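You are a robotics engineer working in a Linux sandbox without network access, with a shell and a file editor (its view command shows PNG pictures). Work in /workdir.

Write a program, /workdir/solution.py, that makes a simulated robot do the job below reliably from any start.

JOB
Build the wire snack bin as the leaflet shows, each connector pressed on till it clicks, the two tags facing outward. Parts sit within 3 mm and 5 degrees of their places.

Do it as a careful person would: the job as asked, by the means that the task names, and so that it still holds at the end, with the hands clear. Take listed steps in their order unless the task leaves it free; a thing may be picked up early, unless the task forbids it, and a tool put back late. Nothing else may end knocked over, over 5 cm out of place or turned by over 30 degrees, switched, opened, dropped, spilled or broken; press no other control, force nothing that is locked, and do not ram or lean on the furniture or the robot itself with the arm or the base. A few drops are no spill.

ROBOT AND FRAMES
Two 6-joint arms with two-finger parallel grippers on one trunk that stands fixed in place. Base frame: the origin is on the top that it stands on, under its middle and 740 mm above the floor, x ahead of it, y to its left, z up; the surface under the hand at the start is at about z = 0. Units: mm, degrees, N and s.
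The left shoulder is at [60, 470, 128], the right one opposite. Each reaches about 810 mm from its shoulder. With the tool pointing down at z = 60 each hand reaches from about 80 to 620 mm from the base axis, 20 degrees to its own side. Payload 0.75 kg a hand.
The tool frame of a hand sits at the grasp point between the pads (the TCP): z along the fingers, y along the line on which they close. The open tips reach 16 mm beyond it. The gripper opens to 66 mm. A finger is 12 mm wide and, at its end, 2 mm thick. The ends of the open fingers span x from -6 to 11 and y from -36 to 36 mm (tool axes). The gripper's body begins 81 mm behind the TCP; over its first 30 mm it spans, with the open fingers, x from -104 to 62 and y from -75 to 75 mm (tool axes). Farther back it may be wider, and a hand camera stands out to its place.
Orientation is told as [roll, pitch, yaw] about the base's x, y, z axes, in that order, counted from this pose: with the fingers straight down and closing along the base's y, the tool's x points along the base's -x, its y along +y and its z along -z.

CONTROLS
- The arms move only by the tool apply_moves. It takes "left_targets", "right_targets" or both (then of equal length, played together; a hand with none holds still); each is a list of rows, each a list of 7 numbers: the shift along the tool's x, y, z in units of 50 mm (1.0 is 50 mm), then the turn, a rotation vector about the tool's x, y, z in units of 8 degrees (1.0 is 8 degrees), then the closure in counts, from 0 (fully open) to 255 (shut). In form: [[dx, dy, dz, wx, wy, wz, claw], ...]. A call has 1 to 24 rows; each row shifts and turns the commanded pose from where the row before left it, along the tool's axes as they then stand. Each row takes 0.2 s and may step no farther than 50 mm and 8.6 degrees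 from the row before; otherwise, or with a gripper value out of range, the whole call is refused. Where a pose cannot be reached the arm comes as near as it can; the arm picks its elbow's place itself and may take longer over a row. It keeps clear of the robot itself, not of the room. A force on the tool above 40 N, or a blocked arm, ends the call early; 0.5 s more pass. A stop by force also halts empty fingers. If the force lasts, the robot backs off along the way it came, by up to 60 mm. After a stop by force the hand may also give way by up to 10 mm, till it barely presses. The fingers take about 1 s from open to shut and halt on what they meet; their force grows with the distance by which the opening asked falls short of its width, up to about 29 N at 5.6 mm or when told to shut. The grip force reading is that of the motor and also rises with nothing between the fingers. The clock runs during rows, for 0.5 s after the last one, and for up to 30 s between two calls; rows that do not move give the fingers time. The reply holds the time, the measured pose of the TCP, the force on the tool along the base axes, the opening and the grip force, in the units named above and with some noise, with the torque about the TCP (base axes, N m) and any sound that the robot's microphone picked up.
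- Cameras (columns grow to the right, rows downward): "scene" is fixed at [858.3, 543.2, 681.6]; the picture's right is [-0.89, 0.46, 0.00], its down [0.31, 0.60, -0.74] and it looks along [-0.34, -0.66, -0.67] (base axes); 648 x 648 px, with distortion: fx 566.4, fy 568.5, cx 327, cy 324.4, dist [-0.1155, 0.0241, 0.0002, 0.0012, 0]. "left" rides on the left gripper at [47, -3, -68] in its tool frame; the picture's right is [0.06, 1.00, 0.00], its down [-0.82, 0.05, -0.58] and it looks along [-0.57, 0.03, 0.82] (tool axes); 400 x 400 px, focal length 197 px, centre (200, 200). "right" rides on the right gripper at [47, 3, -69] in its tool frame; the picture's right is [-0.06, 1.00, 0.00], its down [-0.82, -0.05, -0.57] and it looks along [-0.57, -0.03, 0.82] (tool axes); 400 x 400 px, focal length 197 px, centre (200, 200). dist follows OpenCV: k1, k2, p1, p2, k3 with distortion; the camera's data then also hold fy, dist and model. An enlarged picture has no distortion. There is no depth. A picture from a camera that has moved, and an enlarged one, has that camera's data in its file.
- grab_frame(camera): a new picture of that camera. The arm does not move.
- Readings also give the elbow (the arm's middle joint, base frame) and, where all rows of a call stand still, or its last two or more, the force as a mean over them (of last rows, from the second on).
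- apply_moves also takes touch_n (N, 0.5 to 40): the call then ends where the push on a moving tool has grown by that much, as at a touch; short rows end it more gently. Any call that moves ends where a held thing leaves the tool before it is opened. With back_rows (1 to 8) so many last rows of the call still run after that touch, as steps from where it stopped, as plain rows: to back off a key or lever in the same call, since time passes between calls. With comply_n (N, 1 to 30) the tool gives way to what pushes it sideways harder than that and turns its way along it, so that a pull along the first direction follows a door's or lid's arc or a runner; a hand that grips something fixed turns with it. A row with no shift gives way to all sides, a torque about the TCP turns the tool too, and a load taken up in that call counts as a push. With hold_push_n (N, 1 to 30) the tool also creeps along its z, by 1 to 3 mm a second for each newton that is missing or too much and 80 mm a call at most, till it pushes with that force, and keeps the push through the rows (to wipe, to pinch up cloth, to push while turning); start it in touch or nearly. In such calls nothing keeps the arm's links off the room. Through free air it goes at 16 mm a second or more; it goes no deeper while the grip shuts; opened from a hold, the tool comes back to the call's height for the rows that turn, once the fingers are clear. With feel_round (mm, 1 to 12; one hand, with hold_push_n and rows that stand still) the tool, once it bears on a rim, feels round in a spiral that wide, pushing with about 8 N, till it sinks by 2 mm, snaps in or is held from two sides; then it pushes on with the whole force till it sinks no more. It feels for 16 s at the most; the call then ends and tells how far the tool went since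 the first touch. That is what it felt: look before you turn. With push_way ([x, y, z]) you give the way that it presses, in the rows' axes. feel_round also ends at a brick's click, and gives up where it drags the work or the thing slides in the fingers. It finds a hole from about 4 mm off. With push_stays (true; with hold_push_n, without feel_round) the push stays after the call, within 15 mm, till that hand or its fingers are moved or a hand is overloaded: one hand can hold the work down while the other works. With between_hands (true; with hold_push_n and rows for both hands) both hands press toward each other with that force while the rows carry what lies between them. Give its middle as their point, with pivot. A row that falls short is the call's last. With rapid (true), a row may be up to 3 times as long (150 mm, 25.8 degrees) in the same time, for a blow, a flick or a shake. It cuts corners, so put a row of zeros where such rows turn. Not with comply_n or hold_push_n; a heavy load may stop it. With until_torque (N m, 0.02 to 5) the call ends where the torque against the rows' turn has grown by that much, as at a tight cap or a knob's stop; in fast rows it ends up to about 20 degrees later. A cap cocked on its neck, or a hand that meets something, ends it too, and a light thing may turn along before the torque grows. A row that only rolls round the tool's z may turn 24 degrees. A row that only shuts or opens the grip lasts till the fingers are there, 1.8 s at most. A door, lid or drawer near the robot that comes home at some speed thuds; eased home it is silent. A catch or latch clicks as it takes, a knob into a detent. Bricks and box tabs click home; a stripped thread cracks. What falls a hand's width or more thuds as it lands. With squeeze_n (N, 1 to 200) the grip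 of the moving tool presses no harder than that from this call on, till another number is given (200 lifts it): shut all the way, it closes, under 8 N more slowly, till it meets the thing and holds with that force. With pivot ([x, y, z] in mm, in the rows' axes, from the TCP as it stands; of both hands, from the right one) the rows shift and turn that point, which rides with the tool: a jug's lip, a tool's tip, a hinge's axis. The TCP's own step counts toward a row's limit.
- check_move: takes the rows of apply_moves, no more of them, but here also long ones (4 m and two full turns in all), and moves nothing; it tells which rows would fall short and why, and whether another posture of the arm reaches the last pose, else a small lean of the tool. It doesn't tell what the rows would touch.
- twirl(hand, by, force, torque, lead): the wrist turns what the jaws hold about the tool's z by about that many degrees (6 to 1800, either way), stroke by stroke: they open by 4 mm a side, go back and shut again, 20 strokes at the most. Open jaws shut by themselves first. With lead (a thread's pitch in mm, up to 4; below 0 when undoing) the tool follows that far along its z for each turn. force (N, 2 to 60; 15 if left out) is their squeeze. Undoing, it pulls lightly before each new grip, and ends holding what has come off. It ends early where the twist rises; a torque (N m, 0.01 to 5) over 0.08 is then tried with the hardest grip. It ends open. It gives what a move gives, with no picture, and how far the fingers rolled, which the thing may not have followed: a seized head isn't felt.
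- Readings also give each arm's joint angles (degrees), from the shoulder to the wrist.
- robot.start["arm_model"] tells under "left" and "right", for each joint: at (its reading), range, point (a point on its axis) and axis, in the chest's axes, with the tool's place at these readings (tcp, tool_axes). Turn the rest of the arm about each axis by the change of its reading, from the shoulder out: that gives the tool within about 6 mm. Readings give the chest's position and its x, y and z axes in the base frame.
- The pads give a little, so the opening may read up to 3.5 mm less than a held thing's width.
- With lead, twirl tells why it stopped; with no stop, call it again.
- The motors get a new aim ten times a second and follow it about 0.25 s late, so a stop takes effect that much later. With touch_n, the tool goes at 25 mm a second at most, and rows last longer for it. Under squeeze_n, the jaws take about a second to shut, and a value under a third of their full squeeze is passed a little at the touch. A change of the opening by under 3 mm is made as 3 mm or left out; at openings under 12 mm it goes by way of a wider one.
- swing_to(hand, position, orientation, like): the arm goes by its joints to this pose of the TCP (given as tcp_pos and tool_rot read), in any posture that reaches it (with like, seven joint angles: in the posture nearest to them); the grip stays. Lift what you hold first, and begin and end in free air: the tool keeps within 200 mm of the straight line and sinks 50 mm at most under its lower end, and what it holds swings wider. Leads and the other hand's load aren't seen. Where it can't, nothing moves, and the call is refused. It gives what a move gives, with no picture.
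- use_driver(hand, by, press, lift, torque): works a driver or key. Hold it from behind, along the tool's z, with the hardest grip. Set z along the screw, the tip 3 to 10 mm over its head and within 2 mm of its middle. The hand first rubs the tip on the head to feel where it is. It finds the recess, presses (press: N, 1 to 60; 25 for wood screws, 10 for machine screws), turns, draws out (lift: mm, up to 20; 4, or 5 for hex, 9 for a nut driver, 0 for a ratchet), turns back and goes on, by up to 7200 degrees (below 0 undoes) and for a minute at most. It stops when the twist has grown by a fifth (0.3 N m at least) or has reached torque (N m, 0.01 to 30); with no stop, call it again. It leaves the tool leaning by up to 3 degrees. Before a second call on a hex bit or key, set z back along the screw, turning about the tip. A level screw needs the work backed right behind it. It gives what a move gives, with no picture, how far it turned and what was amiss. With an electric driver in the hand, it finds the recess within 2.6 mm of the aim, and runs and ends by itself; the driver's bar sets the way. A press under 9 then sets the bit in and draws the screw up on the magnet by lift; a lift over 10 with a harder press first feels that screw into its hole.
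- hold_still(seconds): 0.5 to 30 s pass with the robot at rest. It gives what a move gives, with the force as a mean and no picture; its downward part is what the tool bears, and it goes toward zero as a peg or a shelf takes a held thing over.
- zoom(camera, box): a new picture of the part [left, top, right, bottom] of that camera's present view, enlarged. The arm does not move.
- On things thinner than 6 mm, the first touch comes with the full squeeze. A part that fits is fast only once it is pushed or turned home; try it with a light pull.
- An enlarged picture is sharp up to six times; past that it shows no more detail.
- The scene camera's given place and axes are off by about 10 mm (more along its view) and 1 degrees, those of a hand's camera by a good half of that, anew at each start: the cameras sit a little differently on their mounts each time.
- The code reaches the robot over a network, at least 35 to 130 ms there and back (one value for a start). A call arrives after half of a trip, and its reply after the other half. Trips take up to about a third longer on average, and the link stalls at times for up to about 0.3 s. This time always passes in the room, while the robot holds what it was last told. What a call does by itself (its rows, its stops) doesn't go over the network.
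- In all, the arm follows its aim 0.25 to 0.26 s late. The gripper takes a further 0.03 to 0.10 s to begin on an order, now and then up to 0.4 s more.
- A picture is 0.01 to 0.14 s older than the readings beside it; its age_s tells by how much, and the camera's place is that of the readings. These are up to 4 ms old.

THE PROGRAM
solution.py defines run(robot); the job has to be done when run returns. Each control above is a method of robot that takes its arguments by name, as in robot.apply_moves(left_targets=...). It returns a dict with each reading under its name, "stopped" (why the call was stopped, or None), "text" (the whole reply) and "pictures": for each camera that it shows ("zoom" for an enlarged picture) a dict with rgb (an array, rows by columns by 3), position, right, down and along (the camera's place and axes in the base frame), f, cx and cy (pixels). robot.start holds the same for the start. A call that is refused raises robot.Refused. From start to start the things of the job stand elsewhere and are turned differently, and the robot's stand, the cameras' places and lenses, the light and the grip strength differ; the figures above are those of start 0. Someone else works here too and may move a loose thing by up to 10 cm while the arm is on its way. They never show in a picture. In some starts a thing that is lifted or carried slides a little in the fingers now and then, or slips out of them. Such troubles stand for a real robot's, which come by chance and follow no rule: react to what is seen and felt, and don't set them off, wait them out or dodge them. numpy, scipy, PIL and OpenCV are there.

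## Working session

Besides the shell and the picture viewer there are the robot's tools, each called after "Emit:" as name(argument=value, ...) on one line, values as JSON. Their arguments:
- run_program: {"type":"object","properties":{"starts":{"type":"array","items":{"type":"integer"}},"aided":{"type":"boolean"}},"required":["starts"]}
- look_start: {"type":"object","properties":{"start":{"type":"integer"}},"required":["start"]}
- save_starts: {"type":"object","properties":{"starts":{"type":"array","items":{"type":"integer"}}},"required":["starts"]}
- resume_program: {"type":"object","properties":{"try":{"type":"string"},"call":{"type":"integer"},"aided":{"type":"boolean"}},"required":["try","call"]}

Start 0 reads:
time: 0.0
left_tcp_pos: [342.9, 78.8, 212.9]
left_tool_rot: [0.8, 0.6, -0.4]
left_ft_force: [-0.5, -0.3, 0.5]
left_wrist_torque: [-0.01, -0.01, 0.01]
left_gripper_width: 66.0
left_finger_force: 0.0
left_joint angles: [54.1, 27.1, 0.0, 54.4, 0.0, 99.6, 53.7]
left_elbow: [171.0, 315.8, 367.9]
right_tcp_pos: [311.4, -167.1, 275.8]
right_tool_rot: [-0.6, 0.5, 0.2]
right_ft_force: [-0.2, 0.8, 1.2]
right_wrist_torque: [0.01, -0.02, 0.04]
right_gripper_width: 66.0
right_finger_force: 0.1
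right_joint angles: [50.3, 8.3, 0.0, 70.3, 0.0, 102.2, 50.1]
right_elbow: [125.1, -391.0, 415.9]
chest position: [-0.2, -0.1, 128.2]
chest axes: [[1.0, -0.0002, 0.0], [0.0002, 1.0, 0.0], [0.0, 0.0, 1.0]]
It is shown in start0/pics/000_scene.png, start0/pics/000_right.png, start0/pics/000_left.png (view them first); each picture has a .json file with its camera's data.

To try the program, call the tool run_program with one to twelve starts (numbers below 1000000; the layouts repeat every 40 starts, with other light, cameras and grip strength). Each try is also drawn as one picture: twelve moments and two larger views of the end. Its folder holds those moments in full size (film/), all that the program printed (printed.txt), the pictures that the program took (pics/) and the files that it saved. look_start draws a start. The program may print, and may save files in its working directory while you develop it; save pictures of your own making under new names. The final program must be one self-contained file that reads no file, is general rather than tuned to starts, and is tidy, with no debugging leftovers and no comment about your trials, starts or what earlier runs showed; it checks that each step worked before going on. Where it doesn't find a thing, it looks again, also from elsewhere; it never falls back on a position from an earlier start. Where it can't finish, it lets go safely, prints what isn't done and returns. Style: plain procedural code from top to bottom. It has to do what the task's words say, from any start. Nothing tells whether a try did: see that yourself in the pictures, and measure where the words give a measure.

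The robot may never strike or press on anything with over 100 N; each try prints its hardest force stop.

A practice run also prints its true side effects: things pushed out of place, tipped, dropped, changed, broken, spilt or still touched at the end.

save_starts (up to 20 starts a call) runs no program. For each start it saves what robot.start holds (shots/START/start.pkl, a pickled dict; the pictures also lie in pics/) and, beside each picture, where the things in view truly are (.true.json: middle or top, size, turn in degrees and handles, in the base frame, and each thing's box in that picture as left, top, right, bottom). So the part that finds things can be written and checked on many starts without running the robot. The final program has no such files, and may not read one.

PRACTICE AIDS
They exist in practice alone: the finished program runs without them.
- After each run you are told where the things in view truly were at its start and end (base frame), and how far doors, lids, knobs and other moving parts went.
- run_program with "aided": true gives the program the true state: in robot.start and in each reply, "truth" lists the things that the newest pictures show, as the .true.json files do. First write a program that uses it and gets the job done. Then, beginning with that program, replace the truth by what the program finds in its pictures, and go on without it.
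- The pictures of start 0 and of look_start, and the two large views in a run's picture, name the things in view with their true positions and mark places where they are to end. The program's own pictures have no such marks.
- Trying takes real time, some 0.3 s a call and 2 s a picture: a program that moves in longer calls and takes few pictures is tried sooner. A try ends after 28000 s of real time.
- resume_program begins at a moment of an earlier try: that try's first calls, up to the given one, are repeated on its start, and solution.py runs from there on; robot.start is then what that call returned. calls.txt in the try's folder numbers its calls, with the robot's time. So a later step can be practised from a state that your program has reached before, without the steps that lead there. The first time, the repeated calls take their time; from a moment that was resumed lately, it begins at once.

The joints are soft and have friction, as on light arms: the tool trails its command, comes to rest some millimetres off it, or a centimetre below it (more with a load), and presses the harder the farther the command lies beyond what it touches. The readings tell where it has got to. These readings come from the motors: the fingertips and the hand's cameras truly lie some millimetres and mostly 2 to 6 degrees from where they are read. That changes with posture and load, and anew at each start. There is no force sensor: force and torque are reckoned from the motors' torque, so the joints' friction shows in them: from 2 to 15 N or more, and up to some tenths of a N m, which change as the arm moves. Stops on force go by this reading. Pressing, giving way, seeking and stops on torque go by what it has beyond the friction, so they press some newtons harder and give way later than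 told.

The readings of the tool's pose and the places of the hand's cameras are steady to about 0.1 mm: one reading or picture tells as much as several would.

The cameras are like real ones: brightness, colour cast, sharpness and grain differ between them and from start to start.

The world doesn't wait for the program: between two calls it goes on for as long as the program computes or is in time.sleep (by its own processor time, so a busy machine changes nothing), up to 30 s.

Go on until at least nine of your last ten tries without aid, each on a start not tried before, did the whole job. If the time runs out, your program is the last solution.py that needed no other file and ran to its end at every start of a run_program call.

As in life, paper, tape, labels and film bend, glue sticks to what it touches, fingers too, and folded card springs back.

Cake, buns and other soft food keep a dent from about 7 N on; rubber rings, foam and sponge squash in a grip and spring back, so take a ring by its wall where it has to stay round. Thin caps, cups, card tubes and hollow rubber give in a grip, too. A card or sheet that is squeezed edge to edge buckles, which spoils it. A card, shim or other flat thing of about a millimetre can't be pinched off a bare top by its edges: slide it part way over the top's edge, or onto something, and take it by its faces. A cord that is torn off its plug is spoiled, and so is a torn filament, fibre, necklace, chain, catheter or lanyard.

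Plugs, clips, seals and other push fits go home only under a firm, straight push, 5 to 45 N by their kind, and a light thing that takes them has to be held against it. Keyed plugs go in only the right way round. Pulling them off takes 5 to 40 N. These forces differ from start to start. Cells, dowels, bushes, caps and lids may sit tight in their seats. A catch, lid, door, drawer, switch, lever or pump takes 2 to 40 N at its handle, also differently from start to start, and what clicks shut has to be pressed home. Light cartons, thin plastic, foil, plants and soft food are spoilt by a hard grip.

```bash
cd /workdir; ls -laR . | head -50; cat start0/pics/*.json; python3 -c "import sys, cv2, numpy, scipy; print(sys.version, cv2.__version__, numpy.__version__, scipy.__version__)"; nproc; free -g
```

```text
.:
total 16
drwxr-xr-x  4 agent agent 4096 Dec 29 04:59 .
drwxr-xr-x 22 root  root  4096 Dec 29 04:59 ..
drwxr-xr-x  2 agent agent 4096 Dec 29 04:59 pics
drwxr-xr-x  3 agent agent 4096 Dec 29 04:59 start0

./pics:
total 8
drwxr-xr-x 2 agent agent 4096 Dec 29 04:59 .
drwxr-xr-x 4 agent agent 4096 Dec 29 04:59 ..

./start0:
total 12
drwxr-xr-x 3 agent agent 4096 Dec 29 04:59 .
drwxr-xr-x 4 agent agent 4096 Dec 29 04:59 ..
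drwxr-xr-x 2 agent agent 4096 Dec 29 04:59 pics

./start0/pics:
total 1132
drwxr-xr-x 2 agent agent   4096 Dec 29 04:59 .
drwxr-xr-x 3 agent agent   4096 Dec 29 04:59 ..
-rw-r--r-- 1 agent agent    194 Jan  1  1970 000_left.json
-rw-r--r-- 1 agent agent 226500 Jan  1  1970 000_left.png
-rw-r--r-- 1 agent agent    197 Jan  1  1970 000_right.json
-rw-r--r-- 1 agent agent 271320 Jan  1  1970 000_right.png
-rw-r--r-- 1 agent agent    271 Jan  1  1970 000_scene.json
-rw-r--r-- 1 agent agent 632030 Jan  1  1970 000_scene.png
{"position": [296.6, 75.9, 281.0], "right": [-0.0535, 0.9985, 0.0146], "down": [0.8227, 0.0358, 0.5673], "along": [0.5659, 0.0423, -0.8234], "f": 197.0, "cx": 200.0, "cy": 200.0, "age_s": 0.024}{"position": [264.6, -164.0, 344.4], "right": [0.0553, 0.9983, -0.012], "down": [0.8218, -0.0387, 0.5686], "along": [0.5672, -0.0414, -0.8225], "f": 197.0, "cx": 200.0, "cy": 200.0, "age_s": 0.032}{"position": [858.3, 543.2, 681.6], "right": [-0.8864, 0.4629, 0.0], "down": [0.3112, 0.596, -0.7402], "along": [-0.3426, -0.6561, -0.6724], "f": 566.4, "cx": 327.0, "cy": 324.4, "fy": 568.5, "dist": [-0.1155, 0.0241, 0.0002, 0.0012, 0], "model": "radial", "age_s": 0.05}3.13.15 (main, Aug  5 2026, 12:25:43) [GCC 15.3.0] 4.12.0 2.3.5 1.16.1
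2
               total        used        free      shared  buff/cache   available
Mem:               3           0           3           0           0           3
Swap:              0           0           0
```

View /workdir/start0/pics/000_scene.png

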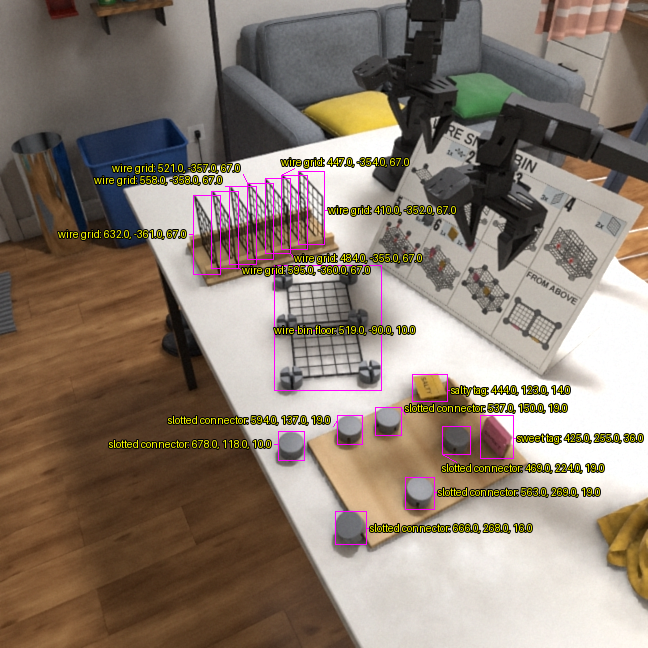

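View /workdir/start0/pics/000_right.png

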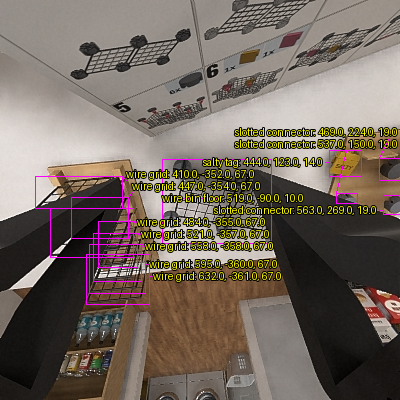

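View /workdir/start0/pics/000_left.png

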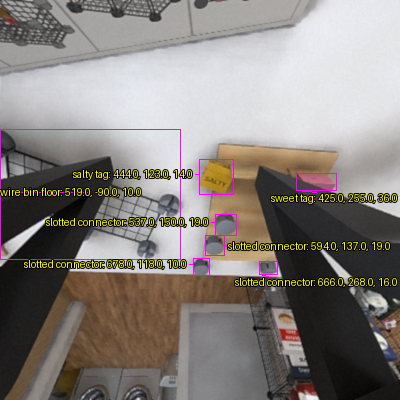

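Emit:
save_starts(starts=[0,1,2,3,4,5,6,7,8,9,10,11,12,13,14,15,16,17,18,19])

```text
shots/0: start.pkl, pics/000_scene.true.json, pics/000_right.true.json, pics/000_left.true.json
shots/1: start.pkl, pics/000_scene.true.json, pics/000_right.true.json, pics/000_left.true.json
shots/2: start.pkl, pics/000_scene.true.json, pics/000_right.true.json, pics/000_left.true.json
shots/3: start.pkl, pics/000_scene.true.json, pics/000_right.true.json, pics/000_left.true.json
shots/4: start.pkl, pics/000_scene.true.json, pics/000_right.true.json, pics/000_left.true.json
shots/5: start.pkl, pics/000_scene.true.json, pics/000_right.true.json, pics/000_left.true.json
shots/6: start.pkl, pics/000_scene.true.json, pics/000_right.true.json, pics/000_left.true.json
shots/7: start.pkl, pics/000_scene.true.json, pics/000_right.true.json, pics/000_left.true.json
shots/8: start.pkl, pics/000_scene.true.json, pics/000_right.true.json, pics/000_left.true.json
shots/9: start.pkl, pics/000_scene.true.json, pics/000_right.true.json, pics/000_left.true.json
shots/10: start.pkl, pics/000_scene.true.json, pics/000_right.true.json, pics/000_left.true.json
shots/11: start.pkl, pics/000_scene.true.json, pics/000_right.true.json, pics/000_left.true.json
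shots/12: start.pkl, pics/000_scene.true.json, pics/000_right.true.json, pics/000_left.true.json
shots/13: start.pkl, pics/000_scene.true.json, pics/000_right.true.json, pics/000_left.true.json
shots/14: start.pkl, pics/000_scene.true.json, pics/000_right.true.json, pics/000_left.true.json
shots/15: start.pkl, pics/000_scene.true.json, pics/000_right.true.json, pics/000_left.true.json
shots/16: start.pkl, pics/000_scene.true.json, pics/000_right.true.json, pics/000_left.true.json
shots/17: start.pkl, pics/000_scene.true.json, pics/000_right.true.json, pics/000_left.true.json
shots/18: start.pkl, pics/000_scene.true.json, pics/000_right.true.json, pics/000_left.true.json
shots/19: start.pkl, pics/000_scene.true.json, pics/000_right.true.json, pics/000_left.true.json
```

```bash
cd /workdir; cat > solution.py <<'EOF'
import numpy as np, cv2
def run(robot):
    print({k:v for k,v in robot.start.items() if k not in('pictures',)})
    for box in ([360,110,648,398],[400,110,520,230],[480,160,600,280],[365,200,485,320],[440,230,560,350],[490,255,610,375],[530,180,648,298],
                [180,150,345,315],[265,262,395,392],[270,340,378,448],[405,360,525,480]):
        r = robot.zoom(camera="scene", box=box)
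        print(r["text"])
EOF
```

```text
(no output)
```

Emit:
run_program(starts=[0], aided=true)

```text
start 0: the program ran to its end; ended at 1 s after 11 calls; force stops 0; side effects: none; picture: runs/002_start0/film.png
truly, at the start (base frame, mm): wire bin floor middle [519.0, -90.0, 10.0], turned -112.0 degrees; wire grid middle [632.0, -361.0, 67.0], turned 88.0 degrees; wire grid middle [595.0, -360.0, 67.0], turned 88.0 degrees; wire grid middle [558.0, -358.0, 67.0], turned 88.0 degrees; wire grid middle [521.0, -357.0, 67.0], turned 88.0 degrees; wire grid middle [484.0, -355.0, 67.0], turned 88.0 degrees; wire grid middle [447.0, -354.0, 67.0], turned 88.0 degrees; wire grid middle [410.0, -352.0, 67.0], turned 88.0 degrees; sweet tag middle [425.0, 255.0, 36.0], turned 90.0 degrees; salty tag middle [444.0, 123.0, 14.0], turned 73.0 degrees; slotted connector middle [678.0, 118.0, 10.0], turned 148.0 degrees; slotted connector middle [666.0, 268.0, 16.0], turned -68.0 degrees; slotted connector middle [594.0, 137.0, 19.0], turned 58.0 degrees; slotted connector middle [563.0, 269.0, 19.0], turned -129.0 degrees; slotted connector middle [537.0, 150.0, 19.0], turned -177.0 degrees; slotted connector middle [469.0, 224.0, 19.0], turned -132.0 degrees
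truly, at the end (base frame, mm): wire bin floor middle [519.0, -90.0, 10.0], turned -112.0 degrees; wire grid middle [632.0, -361.0, 67.0], turned 88.0 degrees; wire grid middle [595.0, -360.0, 67.0], turned 88.0 degrees; wire grid middle [558.0, -358.0, 67.0], turned 88.0 degrees; wire grid middle [521.0, -357.0, 67.0], turned 88.0 degrees; wire grid middle [484.0, -355.0, 67.0], turned 88.0 degrees; wire grid middle [447.0, -354.0, 67.0], turned 88.0 degrees; wire grid middle [410.0, -352.0, 67.0], turned 88.0 degrees; sweet tag middle [425.0, 255.0, 36.0], turned 90.0 degrees; salty tag middle [444.0, 123.0, 14.0], turned 73.0 degrees; slotted connector middle [678.0, 118.0, 10.0], turned 148.0 degrees; slotted connector middle [666.0, 268.0, 16.0], turned -68.0 degrees; slotted connector middle [594.0, 137.0, 19.0], turned 58.0 degrees; slotted connector middle [563.0, 269.0, 19.0], turned -129.0 degrees; slotted connector middle [537.0, 150.0, 19.0], turned -177.0 degrees; slotted connector middle [469.0, 224.0, 19.0], turned -132.0 degrees
nnector', 'centre': [594.0, 137.0, 19.0], 'size': [36.0, 36.0, 20.0], 'yaw': 58.0, 'tilt': 0, 'foot_top_z': [9.0, 29.0]}, {'name': 'slotted connector', 'centre': [563.0, 269.0, 19.0], 'size': [36.0, 36.0, 20.0], 'yaw': -129.0, 'tilt': 0, 'foot_top_z': [9.0, 29.0]}, {'name': 'slotted connector', 'centre': [537.0, 150.0, 19.0], 'size': [36.0, 36.0, 20.0], 'yaw': -177.0, 'tilt': 0, 'foot_top_z': [9.0, 29.0]}, {'name': 'slotted connector', 'centre': [469.0, 224.0, 19.0], 'size': [36.0, 36.0, 20.0], 'yaw': -132.0, 'tilt': 0, 'foot_top_z': [9.0, 29.0]}], 'arm_model': {'left': {'at': [54.12, 27.09, 0.01, 54.38, 0.02, 99.56, 53.69], 'range': [[-175.0, 175.0], [-104.0, 70.0], [0.0, 0.0], [2.0, 178.0], [-175.0, 175.0], [-105.0, 126.0],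 [-175.0, 175.0]], 'point': [[60.0, 470.0, -48.0], [60.0, 470.0, 0.0], [60.0, 470.0, 0.0], [171.1, 316.4, 240.0], [287.1, 156.1, 269.7], [345.0, 76.0, 284.5], [343.9, 77.5, 179.8]], 'axis': [[0.0, 0.0, -1.0], [0.8102, 0.5861, 0.0], [0.0, 0.0, 0.0], [0.8102, 0.5861, 0.0], [-0.5796, 0.8013, -0.1483], [0.8103, 0.5861, -0.0003], [0.0108, -0.0144, 0.9998]], 'slides': [False, False, False, False, False, False, False], 'tcp': [343.0, 78.8, 84.8], 'tool_axes': [[-0.9999, 0.0067, 0.0101], [0.0068, 0.9999, 0.0143], [-0.01, 0.0144, -0.9998]]}, 'right': {'at': [50.35, 8.32, 0.0, 70.28, 0.02, 102.23, 50.1], 'range': [[-175.0, 175.0], [-104.0, 70.0], [0.0, 0.0], [2.0, 178.0], [-175.0, 175.0], [-105.0, 126.0], [-175.0, 175.0]], 'point': [[60.0, -470.0, -48.0], [60.0, -470.0, 0.0], [60.0, -470.0, 0.0], [125.3, -391.2, 288.3], [250.4, -240.3, 327.8], [313.0, -164.8, 347.5], [312.0, -166.0, 242.8]], 'axis': [[0.0, 0.0, 1.0], [-0.7699, 0.6382, 0.0], [0.0, 0.0, 0.0], [-0.7699, 0.6382, 0.0], [0.6256, 0.7547, 0.1976], [-0.7699, 0.6381, 0.0003], [-0.0095, -0.0111, -0.9999]], 'slides': [False, False, False, False, False, False, False], 'tcp': [311.1, -167.0, 147.8], 'tool_axes': [[-1.0, -0.0036, 0.0088], [-0.0037, 0.9999, -0.011], [-0.0088, -0.0111, -0.9999]]}}}
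2.12 times; it has an f, cx and cy of its own
5.16 times; it has an f, cx and cy of its own
5.04 times; it has an f, cx and cy of its own
5.31 times; it has an f, cx and cy of its own
5.20 times; it has an f, cx and cy of its own
5.11 times; it has an f, cx and cy of its own
5.01 times; it has an f, cx and cy of its own
3.85 times; it has an f, cx and cy of its own
4.97 times; it has an f, cx and cy of its own
5.96 times; it has an f, cx and cy of its own
5.22 times; it has an f, cx and cy of its own
```

```bash
cd /workdir; ls -R runs | head -70; cat runs/002_start0/printed.txt | head -c 7000; echo; cat shots/0/pics/000_scene.true.json; cat runs/002_start0/calls.txt
```

```text
runs:
002_start0

runs/002_start0:
calls.txt
film
film.png
pics
printed.txt
solution.py

runs/002_start0/film:
00_0s.png
01_0s.png
02_0s.png
03_0s.png
04_0s.png
05_0s.png
06_1s.png
07_1s.png
08_1s.png
09_1s.png
10_1s.png
11_1s.png

runs/002_start0/pics:
000_left.json
000_left.png
000_right.json
000_right.png
000_scene.json
000_scene.png
001_zoom.json
001_zoom.png
002_zoom.json
002_zoom.png
003_zoom.json
003_zoom.png
004_zoom.json
004_zoom.png
005_zoom.json
005_zoom.png
006_zoom.json
006_zoom.png
007_zoom.json
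007_zoom.png
008_zoom.json
008_zoom.png
009_zoom.json
009_zoom.png
010_zoom.json
010_zoom.png
011_zoom.json
011_zoom.png
{'stopped': None, 'text': 'time: 0.0\nleft_tcp_pos: [342.9, 78.8, 212.9]\nleft_tool_rot: [0.8, 0.6, -0.4]\nleft_ft_force: [-0.5, -0.3, 0.5]\nleft_wrist_torque: [-0.01, -0.01, 0.01]\nleft_gripper_width: 66.0\nleft_finger_force: 0.0\nleft_joint angles: [54.1, 27.1, 0.0, 54.4, 0.0, 99.6, 53.7]\nleft_elbow: [171.0, 315.8, 367.9]\nright_tcp_pos: [311.4, -167.1, 275.8]\nright_tool_rot: [-0.6, 0.5, 0.2]\nright_ft_force: [-0.2, 0.8, 1.2]\nright_wrist_torque: [0.01, -0.02, 0.04]\nright_gripper_width: 66.0\nright_finger_force: 0.1\nright_joint angles: [50.3, 8.3, 0.0, 70.3, 0.0, 102.2, 50.1]\nright_elbow: [125.1, -391.0, 415.9]\nchest position: [-0.2, -0.1, 128.2]\nchest axes: [[1.0, -0.0002, 0.0], [0.0002, 1.0, 0.0], [0.0, 0.0, 1.0]]', 'time': 0.0, 'left_tcp_pos': [342.9, 78.8, 212.9], 'left_tool_rot': [0.8, 0.6, -0.4], 'left_ft_force': [-0.5, -0.3, 0.5], 'left_wrist_torque': [-0.01, -0.01, 0.01], 'left_gripper_width': 66.0, 'left_finger_force': 0.0, 'left_joint angles': [54.1, 27.1, 0.0, 54.4, 0.0, 99.6, 53.7], 'left_elbow': [171.0, 315.8, 367.9], 'right_tcp_pos': [311.4, -167.1, 275.8], 'right_tool_rot': [-0.6, 0.5, 0.2], 'right_ft_force': [-0.2, 0.8, 1.2], 'right_wrist_torque': [0.01, -0.02, 0.04], 'right_gripper_width': 66.0, 'right_finger_force': 0.1, 'right_joint angles': [50.3, 8.3, 0.0, 70.3, 0.0, 102.2, 50.1], 'right_elbow': [125.1, -391.0, 415.9], 'chest position': [-0.2, -0.1, 128.2], 'chest axes': [[1.0, -0.0002, 0.0], [0.0002, 1.0, 0.0], [0.0, 0.0, 1.0]], 'truth': [{'name': 'wire bin floor', 'centre': [519.0, -90.0, 10.0], 'size': [286.0, 161.0, 20.0], 'yaw': -112.0, 'tilt': 0, 'foot_top_z': [0.0, 20.0]}, {'name': 'wire grid', 'centre': [632.0, -361.0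, 67.0], 'size': [116.0, 4.0, 116.0], 'yaw': 88.0, 'tilt': 0, 'foot_top_z': [9.0, 125.0]}, {'name': 'wire grid', 'centre': [595.0, -360.0, 67.0], 'size': [116.0, 4.0, 116.0], 'yaw': 88.0, 'tilt': 0, 'foot_top_z': [9.0, 125.0]}, {'name': 'wire grid', 'centre': [558.0, -358.0, 67.0], 'size': [116.0, 4.0, 116.0], 'yaw': 88.0, 'tilt': 0, 'foot_top_z': [9.0, 125.0]}, {'name': 'wire grid', 'centre': [521.0, -357.0, 67.0], 'size': [116.0, 4.0, 116.0], 'yaw': 88.0, 'tilt': 0, 'foot_top_z': [9.0, 125.0]}, {'name': 'wire grid', 'centre': [484.0, -355.0, 67.0], 'size': [116.0, 4.0, 116.0], 'yaw': 88.0, 'tilt': 0, 'foot_top_z': [9.0, 125.0]}, {'name': 'wire grid', 'centre': [447.0, -354.0, 67.0], 'size': [116.0, 4.0, 116.0], 'yaw': 88.0, 'tilt': 0, 'foot_top_z': [9.0, 125.0]}, {'name': 'wire grid', 'centre': [410.0, -352.0, 67.0], 'size': [116.0, 4.0, 116.0], 'yaw': 88.0, 'tilt': 0, 'foot_top_z': [9.0, 125.0]}, {'name': 'sweet tag', 'centre': [425.0, 255.0, 36.0], 'size': [44.0, 11.0, 42.0], 'yaw': 90.0, 'tilt': 0, 'foot_top_z': [15.0, 57.0]}, {'name': 'salty tag', 'centre': [444.0, 123.0, 14.0], 'size': [44.0, 11.0, 42.0], 'yaw': 73.0, 'tilt': 90, 'foot_top_z': [9.0, 20.0]}, {'name': 'slotted connector', 'centre': [678.0, 118.0, 10.0], 'size': [36.0, 36.0, 20.0], 'yaw': 148.0, 'tilt': 0, 'foot_top_z': [0.0, 20.0]}, {'name': 'slotted connector', 'centre': [666.0, 268.0, 16.0], 'size': [36.0, 36.0, 20.0], 'yaw': -68.0, 'tilt': 20, 'foot_top_z': [-2.0, 33.0]}, {'name': 'slotted connector', 'centre': [594.0, 137.0, 19.0], 'size': [36.0, 36.0, 20.0], 'yaw': 58.0, 'tilt': 0, 'foot_top_z': [9.0, 29.0]}, {'name': 'slotted connector', 'centre': [563.0, 269.0, 19.0], 'size': [36.0, 36.0, 20.0], 'yaw': -129.0, 'tilt': 0, 'foot_top_z': [9.0, 29.0]}, {'name': 'slotted connector', 'centre': [537.0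, 150.0, 19.0], 'size': [36.0, 36.0, 20.0], 'yaw': -177.0, 'tilt': 0, 'foot_top_z': [9.0, 29.0]}, {'name': 'slotted connector', 'centre': [469.0, 224.0, 19.0], 'size': [36.0, 36.0, 20.0], 'yaw': -132.0, 'tilt': 0, 'foot_top_z': [9.0, 29.0]}], 'arm_model': {'left': {'at': [54.12, 27.09, 0.01, 54.38, 0.02, 99.56, 53.69], 'range': [[-175.0, 175.0], [-104.0, 70.0], [0.0, 0.0], [2.0, 178.0], [-175.0, 175.0], [-105.0, 126.0], [-175.0, 175.0]], 'point': [[60.0, 470.0, -48.0], [60.0, 470.0, 0.0], [60.0, 470.0, 0.0], [171.1, 316.4, 240.0], [287.1, 156.1, 269.7], [345.0, 76.0, 284.5], [343.9, 77.5, 179.8]], 'axis': [[0.0, 0.0, -1.0], [0.8102, 0.5861, 0.0], [0.0, 0.0, 0.0], [0.8102, 0.5861, 0.0], [-0.5796, 0.8013, -0.1483], [0.8103, 0.5861, -0.0003], [0.0108, -0.0144, 0.9998]], 'slides': [False, False, False, False, False, False, False], 'tcp': [343.0, 78.8, 84.8], 'tool_axes': [[-0.9999, 0.0067, 0.0101], [0.0068, 0.9999, 0.0143], [-0.01, 0.0144, -0.9998]]}, 'right': {'at': [50.35, 8.32, 0.0, 70.28, 0.02, 102.23, 50.1], 'range': [[-175.0, 175.0], [-104.0, 70.0], [0.0, 0.0], [2.0, 178.0], [-175.0, 175.0], [-105.0, 126.0], [-175.0, 175.0]], 'point': [[60.0, -470.0, -48.0], [60.0, -470.0, 0.0], [60.0, -470.0, 0.0], [125.3, -391.2, 288.3], [250.4, -240.3, 327.8], [313.0, -164.8, 347.5], [312.0, -166.0, 242.8]], 'axis': [[0.0, 0.0, 1.0], [-0.7699, 0.6382, 0.0], [0.0, 0.0, 0.0], [-0.7699, 0.6382, 0.0], [0.6256, 0.7547, 0.1976], [-0.7699, 0.6381, 0.0003], [-0.0095, -0.0111, -0.9999]], 'slides': [False, False, False, False, False, False, False], 'tcp': [311.1, -167.0, 147.8], 'tool_axes': [[-1.0, -0.0036, 0.0088], [-0.0037, 0.9999, -0.011], [-0.0088, -0.0111, -0.9999]]}}}
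2.12 times; it has an f, cx and cy of its own
5.16 times; it has an f, cx and cy of its own
5.04 times; it has an f, cx and cy of its own
5.31 times; it has an f, cx and cy of its own
5.20 times; it has an f, cx and cy of its own
5.11 times; it has an f, cx and cy of its own
5.01 times; it has an f, cx and cy of its own
3.85 times; it has an f, cx and cy of its own
4.97 times; it has an f, cx and cy of its own
5.96 times; it has an f, cx and cy of its own
5.22 times; it has an f, cx and cy of its own

{"time_s": 0.0, "things": [{"name": "wire bin floor", "centre": [519.0, -90.0, 10.0], "size": [286.0, 161.0, 20.0], "yaw": -112.0, "tilt": 0, "foot_top_z": [0.0, 20.0], "box": [274, 265, 381, 390]}, {"name": "wire grid", "centre": [632.0, -361.0, 67.0], "size": [116.0, 4.0, 116.0], "yaw": 88.0, "tilt": 0, "foot_top_z": [9.0, 125.0], "box": [193, 195, 220, 274]}, {"name": "wire grid", "centre": [595.0, -360.0, 67.0], "size": [116.0, 4.0, 116.0], "yaw": 88.0, "tilt": 0, "foot_top_z": [9.0, 125.0], "box": [211, 191, 238, 268]}, {"name": "wire grid", "centre": [558.0, -358.0, 67.0], "size": [116.0, 4.0, 116.0], "yaw": 88.0, "tilt": 0, "foot_top_z": [9.0, 125.0], "box": [229, 186, 256, 264]}, {"name": "wire grid", "centre": [521.0, -357.0, 67.0], "size": [116.0, 4.0, 116.0], "yaw": 88.0, "tilt": 0, "foot_top_z": [9.0, 125.0], "box": [247, 183, 273, 259]}, {"name": "wire grid", "centre": [484.0, -355.0, 67.0], "size": [116.0, 4.0, 116.0], "yaw": 88.0, "tilt": 0, "foot_top_z": [9.0, 125.0], "box": [265, 178, 290, 253]}, {"name": "wire grid", "centre": [447.0, -354.0, 67.0], "size": [116.0, 4.0, 116.0], "yaw": 88.0, "tilt": 0, "foot_top_z": [9.0, 125.0], "box": [281, 175, 307, 249]}, {"name": "wire grid", "centre": [410.0, -352.0, 67.0], "size": [116.0, 4.0, 116.0], "yaw": 88.0, "tilt":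 0, "foot_top_z": [9.0, 125.0], "box": [298, 171, 324, 244]}, {"name": "sweet tag", "centre": [425.0, 255.0, 36.0], "size": [44.0, 11.0, 42.0], "yaw": 90.0, "tilt": 0, "foot_top_z": [15.0, 57.0], "box": [480, 415, 513, 458]}, {"name": "salty tag", "centre": [444.0, 123.0, 14.0], "size": [44.0, 11.0, 42.0], "yaw": 73.0, "tilt": 90, "foot_top_z": [9.0, 20.0], "box": [412, 374, 447, 401]}, {"name": "slotted connector", "centre": [678.0, 118.0, 10.0], "size": [36.0, 36.0, 20.0], "yaw": 148.0, "tilt": 0, "foot_top_z": [0.0, 20.0], "box": [278, 431, 304, 460]}, {"name": "slotted connector", "centre": [666.0, 268.0, 16.0], "size": [36.0, 36.0, 20.0], "yaw": -68.0, "tilt": 20, "foot_top_z": [-2.0, 33.0], "box": [335, 511, 366, 544]}, {"name": "slotted connector", "centre": [594.0, 137.0, 19.0], "size": [36.0, 36.0, 20.0], "yaw": 58.0, "tilt": 0, "foot_top_z": [9.0, 29.0], "box": [337, 415, 362, 444]}, {"name": "slotted connector", "centre": [563.0, 269.0, 19.0], "size": [36.0, 36.0, 20.0], "yaw": -129.0, "tilt": 0, "foot_top_z": [9.0, 29.0], "box": [405, 477, 434, 509]}, {"name": "slotted connector", "centre": [537.0, 150.0, 19.0], "size": [36.0, 36.0, 20.0], "yaw": -177.0, "tilt": 0, "foot_top_z": [9.0, 29.0], "box": [375, 407, 401, 435]}, {"name": "slotted connector", "centre": [469.0, 224.0, 19.0], "size": [36.0, 36.0, 20.0], "yaw": -132.0, "tilt": 0, "foot_top_z": [9.0, 29.0], "box": [442, 426, 470, 454]}]}1 0.1 s zoom
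2 0.1 s zoom
3 0.2 s zoom
4 0.3 s zoom
5 0.3 s zoom
6 0.4 s zoom
7 0.4 s zoom
8 0.5 s zoom
9 0.6 s zoom
10 0.6 s zoom
11 0.7 s zoom
```

View /workdir/runs/002_start0/film.png

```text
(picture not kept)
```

View /workdir/runs/002_start0/pics/001_zoom.png

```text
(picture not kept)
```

View /workdir/runs/002_start0/pics/009_zoom.png

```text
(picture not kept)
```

View /workdir/runs/002_start0/pics/008_zoom.png

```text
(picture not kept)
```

View /workdir/runs/002_start0/pics/011_zoom.png

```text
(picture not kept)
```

```bash
cd /workdir; mkdir -p tmp; cat > tmp/sheet.py <<'EOF'
import pickle, numpy as np, cv2, json, sys
for name, rng in (('a',range(0,6)),('b',range(6,12)),('c',range(12,18))):
    ims=[]
    for s in rng:
        d=pickle.load(open(f'shots/{s}/start.pkl','rb'))
        im=d['pictures']['scene']['rgb'][:,:,::-1].copy()
        cv2.putText(im,str(s),(10,30),0,1,(0,0,255),2)
        ims.append(im)
    cv2.imwrite(f'tmp/sheet_{name}.png',np.vstack([np.hstack(ims[:3]),np.hstack(ims[3:])]))
for s in range(20):
    d=pickle.load(open(f'shots/{s}/start.pkl','rb'))
    t=json.load(open(f'shots/{s}/pics/000_scene.true.json'))['things']
    p=d['pictures']['scene']
    print(s,'cam',np.round(p['position']),np.round(p['along'],2),'f',p['f'],'L',d['left_tcp_pos'],'R',d['right_tcp_pos'])
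    g=[x for x in t if x['name']=='wire grid']
    print('   floor',[(x['centre'],x['yaw']) for x in t if 'floor' in x['name']], 'grids',len(g),g[0]['centre'],g[-1]['centre'],g[0]['yaw'], set(tuple(x['size']) for x in g), set(x['tilt'] for x in g))
    print('   tags',[(x['name'][:2],x['centre'],x['yaw'],x['tilt']) for x in t if 'tag' in x['name']])
    print('   con',[(*map(int,x['centre']),x['tilt']) for x in t if 'conn' in x['name']], set(x['name'] for x in t)-{'wire grid','slotted connector','wire bin floor','sweet tag','salty tag'})
EOF
python3 tmp/sheet.py
```

```text
0 cam [858. 543. 682.] [-0.34 -0.66 -0.67] f 566.4 L [342.9, 78.8, 212.9] R [311.4, -167.1, 275.8]
   floor [([519.0, -90.0, 10.0], -112.0)] grids 7 [632.0, -361.0, 67.0] [410.0, -352.0, 67.0] 88.0 {(116.0, 4.0, 116.0)} {0}
   tags [('sw', [425.0, 255.0, 36.0], 90.0, 0), ('sa', [444.0, 123.0, 14.0], 73.0, 90)]
   con [(678, 118, 10, 0), (666, 268, 16, 20), (594, 137, 19, 0), (563, 269, 19, 0), (537, 150, 19, 0), (469, 224, 19, 0)] set()
1 cam [ 745.   39. 1047.] [-0.22 -0.08 -0.97] f 525.7 L [311.1, 167.8, 258.1] R [336.5, -105.2, 213.4]
   floor [([506.0, -3.0, 10.0], -172.0)] grids 7 [605.0, -286.0, 67.0] [383.0, -285.0, 67.0] 90.0 {(116.0, 4.0, 116.0)} {0}
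   tags [('sw', [507.0, 401.0, 14.0], -148.0, 90), ('sa', [524.0, 235.0, 14.0], -1.0, 90)]
   con [(336, 354, 16, 23), (612, 236, 17, 25), (473, 270, 19, 0), (378, 212, 16, 24), (478, 331, 19, 0), (406, 387, 19, 0)] set()
2 cam [ 784. -425.  874.] [-0.31  0.48 -0.82] f 604.2 L [320.0, 148.6, 272.3] R [334.3, -111.7, 213.4]
   floor [([492.0, 25.0, 10.0], 148.0)] grids 7 [580.0, -258.0, 67.0] [361.0, -295.0, 67.0] 99.0 {(116.0, 4.0, 116.0)} {0}
   tags [('sw', [450.0, 267.0, 14.0], -112.0, 90), ('sa', [404.0, 294.0, 14.0], 96.0, 90)]
   con [(604, 231, 19, 0), (596, 394, 19, 0), (501, 236, 19, 0), (515, 302, 19, 0), (504, 371, 19, 0), (412, 406, 16, 24)] set()
3 cam [ 876.  -65. 1184.] [-0.27 -0.03 -0.96] f 492.6 L [341.3, 241.6, 245.4] R [372.9, -653.2, 203.4]
   floor [([518.0, 102.0, 10.0], -9.0)] grids 7 [650.0, -148.0, 67.0] [432.0, -188.0, 67.0] 101.0 {(116.0, 4.0, 116.0)} {0}
   tags [('sw', [425.0, 405.0, 36.0], 90.0, 0), ('sa', [422.0, 262.0, 6.0], 177.0, 92)]
   con [(625, 261, 16, 22), (627, 457, 17, 25), (562, 280, 19, 0), (558, 439, 19, 0), (485, 320, 19, 0), (485, 400, 19, 0)] set()
4 cam [ 756.  -71. 1166.] [-0.21 -0.01 -0.98] f 487.7 L [367.6, 327.1, 284.6] R [398.6, -599.2, 204.8]
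   floor [([440.0, 185.0, 10.0], -2.0)] grids 7 [590.0, -91.0, 67.0] [377.0, -155.0, 67.0] 107.0 {(116.0, 4.0, 116.0)} {0}
   tags [('sw', [375.0, 455.0, 36.0], 90.0, 0), ('sa', [375.0, 365.0, 36.0], 90.0, 0)]
   con [(599, 339, 19, 0), (612, 419, 17, 25), (538, 361, 19, 0), (505, 450, 19, 0), (436, 342, 19, 0), (435, 450, 19, 0)] set()
5 cam [ 918. -200. 1292.] [-0.38  0.12 -0.92] f 456.8 L [274.0, 759.9, 233.2] R [365.6, -665.0, 203.2]
   floor [([518.0, 65.0, 10.0], -93.0)] grids 7 [624.0, -240.0, 67.0] [405.0, -278.0, 67.0] 100.0 {(116.0, 4.0, 116.0)} {0}
   tags [('sw', [421.0, 400.0, 36.0], 94.0, 0), ('sa', [449.0, 351.0, 14.0], -83.0, 90)]
   con [(645, 348, 19, 0), (621, 408, 19, 0), (556, 324, 19, 0), (539, 445, 19, 0), (487, 319, 19, 0), (481, 399, 19, 0)] set()
6 cam [ 922.  950. 1406.] [-0.25 -0.57 -0.79] f 775.7 L [350.9, 225.8, 239.9] R [338.1, -100.0, 213.5]
   floor [([415.0, -16.0, 10.0], 100.0)] grids 7 [579.0, -301.0, 67.0] [359.0, -271.0, 67.0] 82.0 {(116.0, 4.0, 116.0)} {0}
   tags [('sw', [371.0, 344.0, 36.0], 94.0, 0), ('sa', [377.0, 254.0, 36.0], 94.0, 0)]
   con [(615, 230, 16, 24), (590, 358, 19, 0), (502, 222, 19, 0), (501, 347, 19, 0), (424, 232, 19, 0), (431, 343, 19, 0)] set()
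7 cam [712. 217. 998.] [-0.17 -0.14 -0.98] f 509.0 L [306.4, 176.1, 275.3] R [347.8, -54.8, 212.6]
   floor [([478.0, 51.0, 10.0], -162.0)] grids 7 [589.0, -199.0, 67.0] [367.0, -195.0, 67.0] 89.0 {(116.0, 4.0, 116.0)} {0}
   tags [('sw', [375.0, 355.0, 36.0], 90.0, 0), ('sa', [420.0, 418.0, 6.0], 6.0, 92)]
   con [(585, 231, 19, 0), (352, 237, 19, 0), (504, 232, 19, 0), (502, 329, 19, 0), (424, 274, 19, 0), (435, 350, 19, 0)] set()
8 cam [ 780.  219. 1163.] [-0.18 -0.08 -0.98] f 589.1 L [303.4, 180.1, 256.1] R [374.5, -650.0, 203.7]
   floor [([572.0, 91.0, 10.0], 90.0)] grids 7 [639.0, -191.0, 67.0] [426.0, -254.0, 67.0] 106.0 {(116.0, 4.0, 116.0)} {0}
   tags [('sw', [518.0, 464.0, 12.0], -27.0, 109), ('sa', [446.0, 475.0, 6.0], -55.0, 91)]
   con [(642, 339, 19, 0), (621, 395, 19, 0), (556, 287, 19, 0), (548, 376, 19, 0), (493, 291, 19, 0), (482, 401, 19, 0)] set()
9 cam [760. 111. 976.] [-0.22 -0.11 -0.97] f 549.4 L [313.3, 163.2, 253.7] R [341.1, -89.7, 213.3]
   floor [([471.0, 11.0, 10.0], -173.0)] grids 7 [583.0, -197.0, 67.0] [364.0, -235.0, 67.0] 100.0 {(116.0, 4.0, 116.0)} {0}
   tags [('sw', [375.0, 355.0, 36.0], 90.0, 0), ('sa', [415.0, 212.0, 12.0], -172.0, 107)]
   con [(613, 252, 16, 23), (613, 388, 16, 22), (503, 227, 19, 0), (501, 386, 19, 0), (487, 293, 19, 0), (415, 355, 19, 0)] set()
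10 cam [870. 178. 962.] [-0.32 -0.12 -0.94] f 541.0 L [281.9, 214.2, 316.9] R [349.2, -50.8, 212.4]
   floor [([537.0, 94.0, 10.0], 22.0)] grids 7 [633.0, -175.0, 67.0] [412.0, -163.0, 67.0] 87.0 {(116.0, 4.0, 116.0)} {0}
   tags [('sw', [432.0, 369.0, 30.0], 21.0, 3), ('sa', [437.0, 314.0, 36.0], 91.0, 0)]
   con [(662, 286, 19, 0), (653, 430, 19, 0), (567, 321, 19, 0), (565, 401, 19, 0), (494, 285, 19, 0), (484, 458, 16, 22)] set()
11 cam [ 686. -100.  981.] [-0.14  0.13 -0.98] f 565.5 L [378.9, 274.9, 215.0] R [335.4, -108.0, 214.0]
   floor [([469.0, 41.0, 10.0], -17.0)] grids 7 [590.0, -186.0, 67.0] [377.0, -247.0, 67.0] 106.0 {(116.0, 4.0, 116.0)} {0}
   tags [('sw', [375.0, 355.0, 36.0], 90.0, 0), ('sa', [358.0, 210.0, 11.0], -46.0, 78)]
   con [(529, 209, 16, 21), (614, 385, 16, 22), (505, 270, 19, 0), (506, 366, 19, 0), (441, 283, 19, 0), (419, 354, 19, 0)] set()
12 cam [ 736. -142.  981.] [-0.19  0.26 -0.95] f 529.2 L [319.9, 269.9, 285.0] R [288.3, -7.0, 212.6]
   floor [([513.0, 114.0, 10.0], -39.0)] grids 7 [591.0, -207.0, 67.0] [379.0, -142.0, 67.0] 73.0 {(116.0, 4.0, 116.0)} {0}
   tags [('sw', [375.0, 455.0, 36.0], 90.0, 0), ('sa', [412.0, 318.0, 14.0], 25.0, 90)]
   con [(586, 409, 19, 0), (585, 477, 19, 0), (511, 461, 19, 0), (455, 497, 19, 0), (435, 370, 19, 0), (428, 428, 19, 0)] set()
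13 cam [ 698. -189.  988.] [-0.17  0.25 -0.95] f 582.6 L [327.3, 261.3, 289.4] R [280.8, -61.9, 213.0]
   floor [([493.0, 71.0, 10.0], -23.0)] grids 7 [585.0, -251.0, 67.0] [364.0, -225.0, 67.0] 83.0 {(116.0, 4.0, 116.0)} {0}
   tags [('sw', [417.0, 414.0, 6.0], -23.0, 92), ('sa', [375.0, 265.0, 36.0], 90.0, 0)]
   con [(612, 273, 16, 23), (584, 376, 19, 0), (505, 270, 19, 0), (505, 350, 19, 0), (435, 270, 19, 0), (435, 350, 19, 0)] set()
14 cam [968. 571. 716.] [-0.4  -0.67 -0.63] f 599.6 L [334.2, 112.1, 213.8] R [296.1, -745.5, 203.8]
   floor [([531.0, -108.0, 10.0], -46.0)] grids 7 [661.0, -386.0, 67.0] [440.0, -365.0, 67.0] 85.0 {(116.0, 4.0, 116.0)} {0}
   tags [('sw', [425.0, 255.0, 36.0], 90.0, 0), ('sa', [507.0, 105.0, 6.0], 151.0, 91)]
   con [(650, 170, 19, 0), (398, 110, 16, 21), (544, 194, 19, 0), (572, 292, 19, 0), (485, 170, 19, 0), (473, 258, 19, 0)] set()
15 cam [ 683.  101. 1025.] [-0.13 -0.05 -0.99] f 532.5 L [277.9, 218.6, 320.6] R [347.6, -60.3, 212.8]
   floor [([448.0, 116.0, 10.0], -167.0)] grids 7 [606.0, -196.0, 67.0] [386.0, -222.0, 67.0] 97.0 {(116.0, 4.0, 116.0)} {0}
   tags [('sw', [375.0, 405.0, 36.0], 90.0, 0), ('sa', [375.0, 315.0, 36.0], 90.0, 0)]
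   con [(512, 461, 16, 21), (602, 348, 19, 0), (517, 335, 19, 0), (505, 400, 19, 0), (456, 342, 19, 0), (437, 425, 19, 0)] set()
16 cam [932. 742. 670.] [-0.38 -0.69 -0.61] f 617.8 L [288.8, 204.8, 310.5] R [373.4, -652.7, 211.2]
   floor [([507.0, 86.0, 10.0], 171.0)] grids 7 [641.0, -168.0, 67.0] [422.0, -203.0, 67.0] 99.0 {(116.0, 4.0, 116.0)} {0}
   tags [('sw', [425.0, 405.0, 36.0], 90.0, 0), ('sa', [425.0, 315.0, 36.0], 90.0, 0)]
   con [(559, 460, 16, 21), (627, 435, 19, 0), (563, 299, 19, 0), (555, 400, 19, 0), (483, 297, 19, 0), (475, 393, 19, 0)] set()
17 cam [1083. -214. 1462.] [-0.38  0.05 -0.92] f 611.3 L [337.7, 246.2, 247.3] R [363.6, -668.0, 202.3]
   floor [([499.0, 43.0, 10.0], -122.0)] grids 7 [652.0, -249.0, 67.0] [430.0, -250.0, 67.0] 90.0 {(116.0, 4.0, 116.0)} {0}
   tags [('sw', [458.0, 411.0, 14.0], 95.0, 90), ('sa', [425.0, 315.0, 36.0], 90.0, 0)]
   con [(649, 281, 19, 0), (654, 365, 19, 0), (555, 320, 19, 0), (564, 422, 19, 0), (487, 340, 19, 0), (503, 400, 19, 0)] set()
18 cam [ 737.  102. 1008.] [-0.17 -0.11 -0.98] f 510.7 L [307.3, 173.8, 250.4] R [333.0, -115.6, 213.3]
   floor [([515.0, -6.0, 10.0], -113.0)] grids 7 [598.0, -281.0, 67.0] [376.0, -268.0, 67.0] 87.0 {(116.0, 4.0, 116.0)} {0}
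   tags [('sw', [375.0, 355.0, 36.0], 90.0, 0), ('sa', [375.0, 265.0, 36.0], 90.0, 0)]
   con [(581, 234, 19, 0), (575, 350, 19, 0), (505, 270, 19, 0), (505, 350, 19, 0), (435, 270, 19, 0), (435, 350, 19, 0)] set()
19 cam [ 967. -109. 1313.] [-0.36  0.07 -0.93] f 775.7 L [319.6, 149.4, 245.3] R [325.3, -133.4, 213.5]
   floor [([500.0, -51.0, 10.0], -178.0)] grids 7 [594.0, -290.0, 67.0] [374.0, -321.0, 67.0] 98.0 {(116.0, 4.0, 116.0)} {0}
   tags [('sw', [368.0, 367.0, 36.0], 89.0, 0), ('sa', [366.0, 277.0, 36.0], 89.0, 0)]
   con [(595, 269, 19, 0), (606, 345, 16, 23), (480, 246, 19, 0), (486, 332, 19, 0), (426, 280, 19, 0), (428, 334, 19, 0)] set()
```

View /workdir/tmp/sheet_a.png

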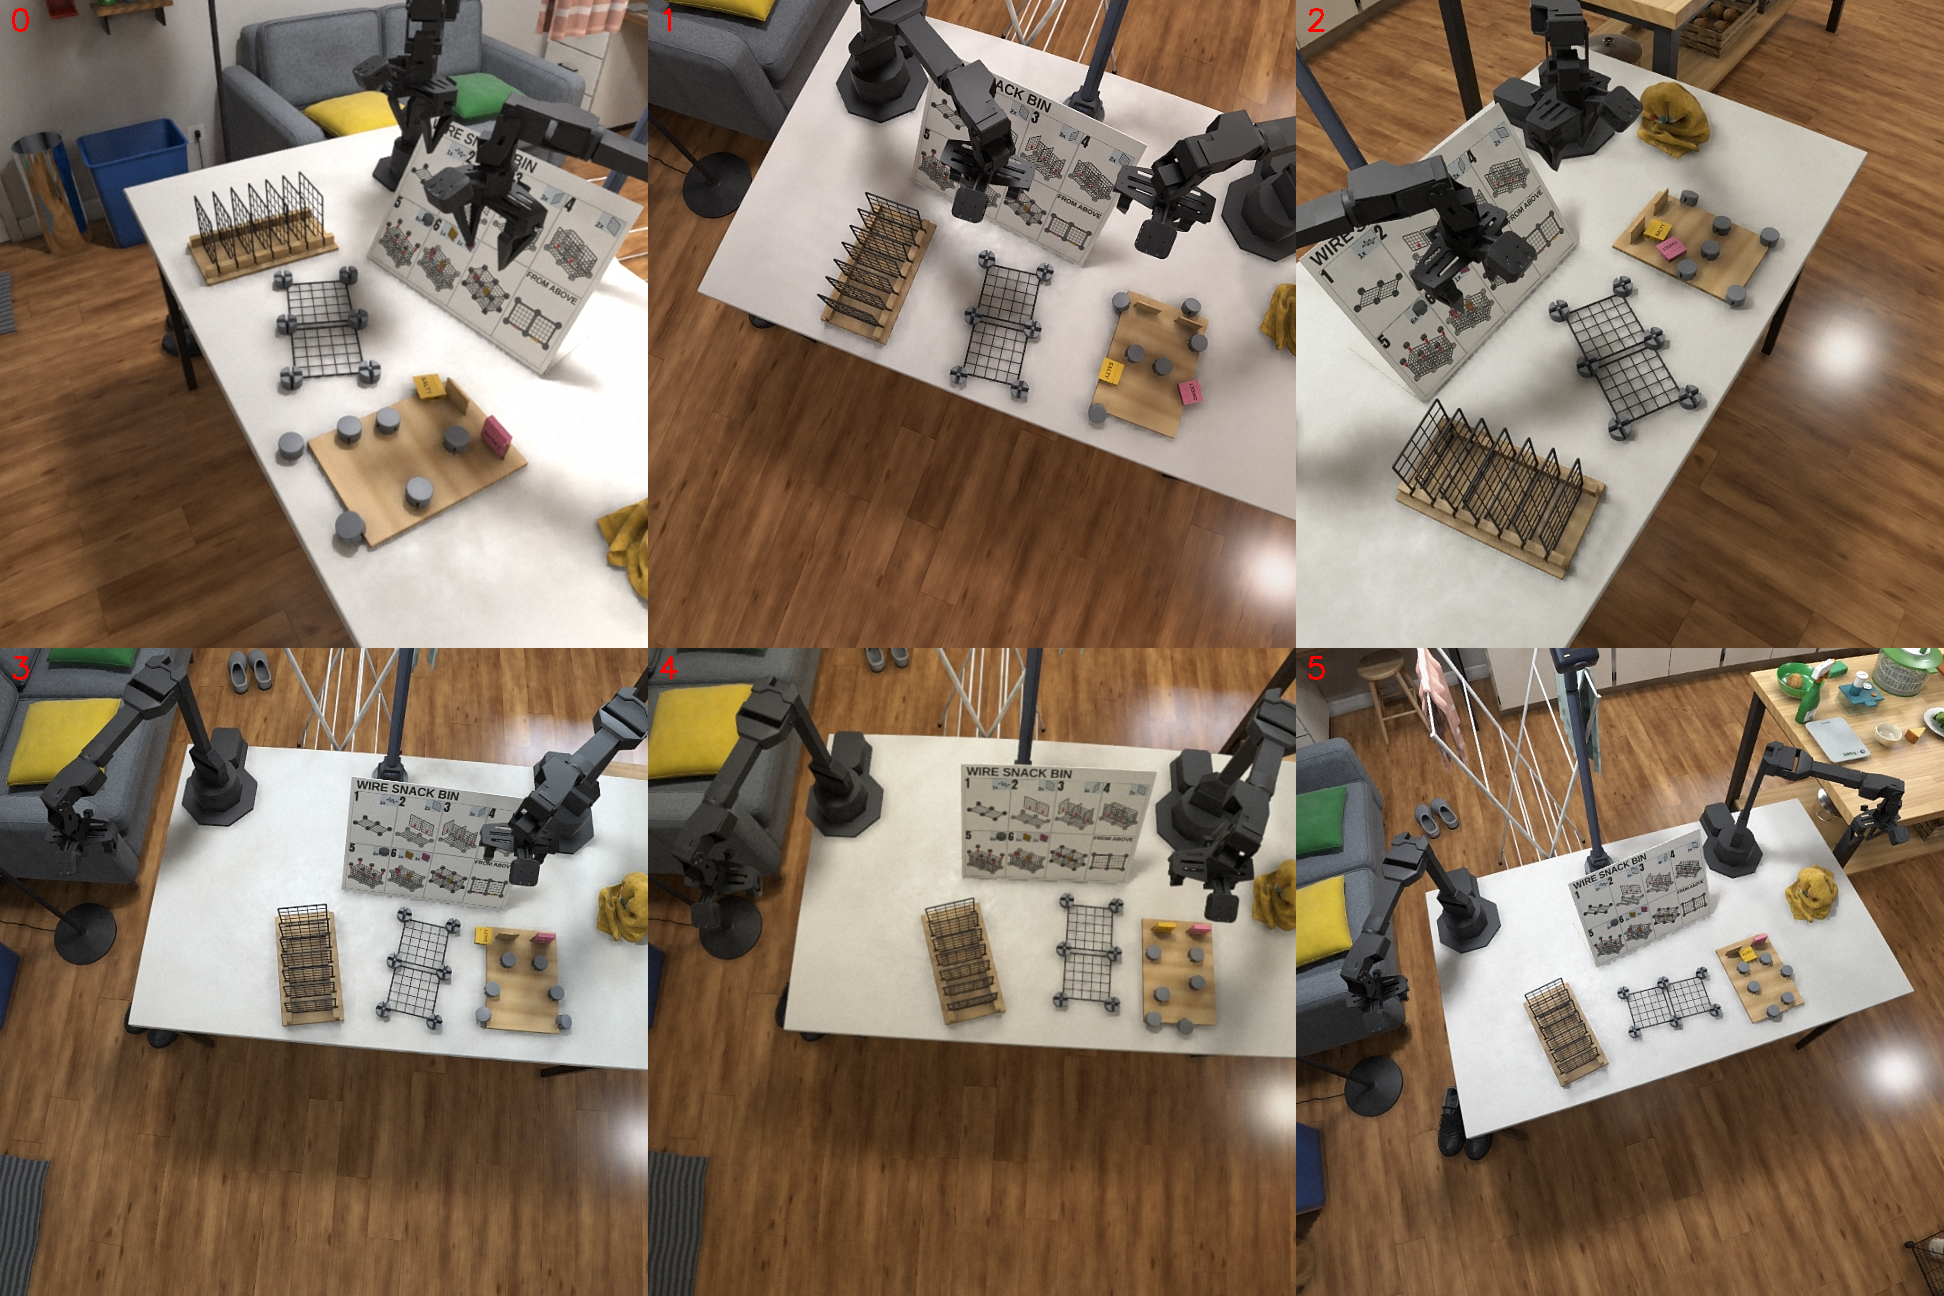

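```bash
cd /workdir; cat > solution.py <<'EOF'
import numpy as np, cv2
def run(robot):
    for box in ([308,105,515,245],[310,118,410,182],[405,120,510,186],[310,175,410,240],[400,175,505,240]):
        r = robot.zoom(camera="scene", box=box)
        print(r["text"], {k:(v if k!='rgb' else v.shape) for k,v in r['pictures']['zoom'].items()}, r.keys())
EOF
```

```text
(no output)
```

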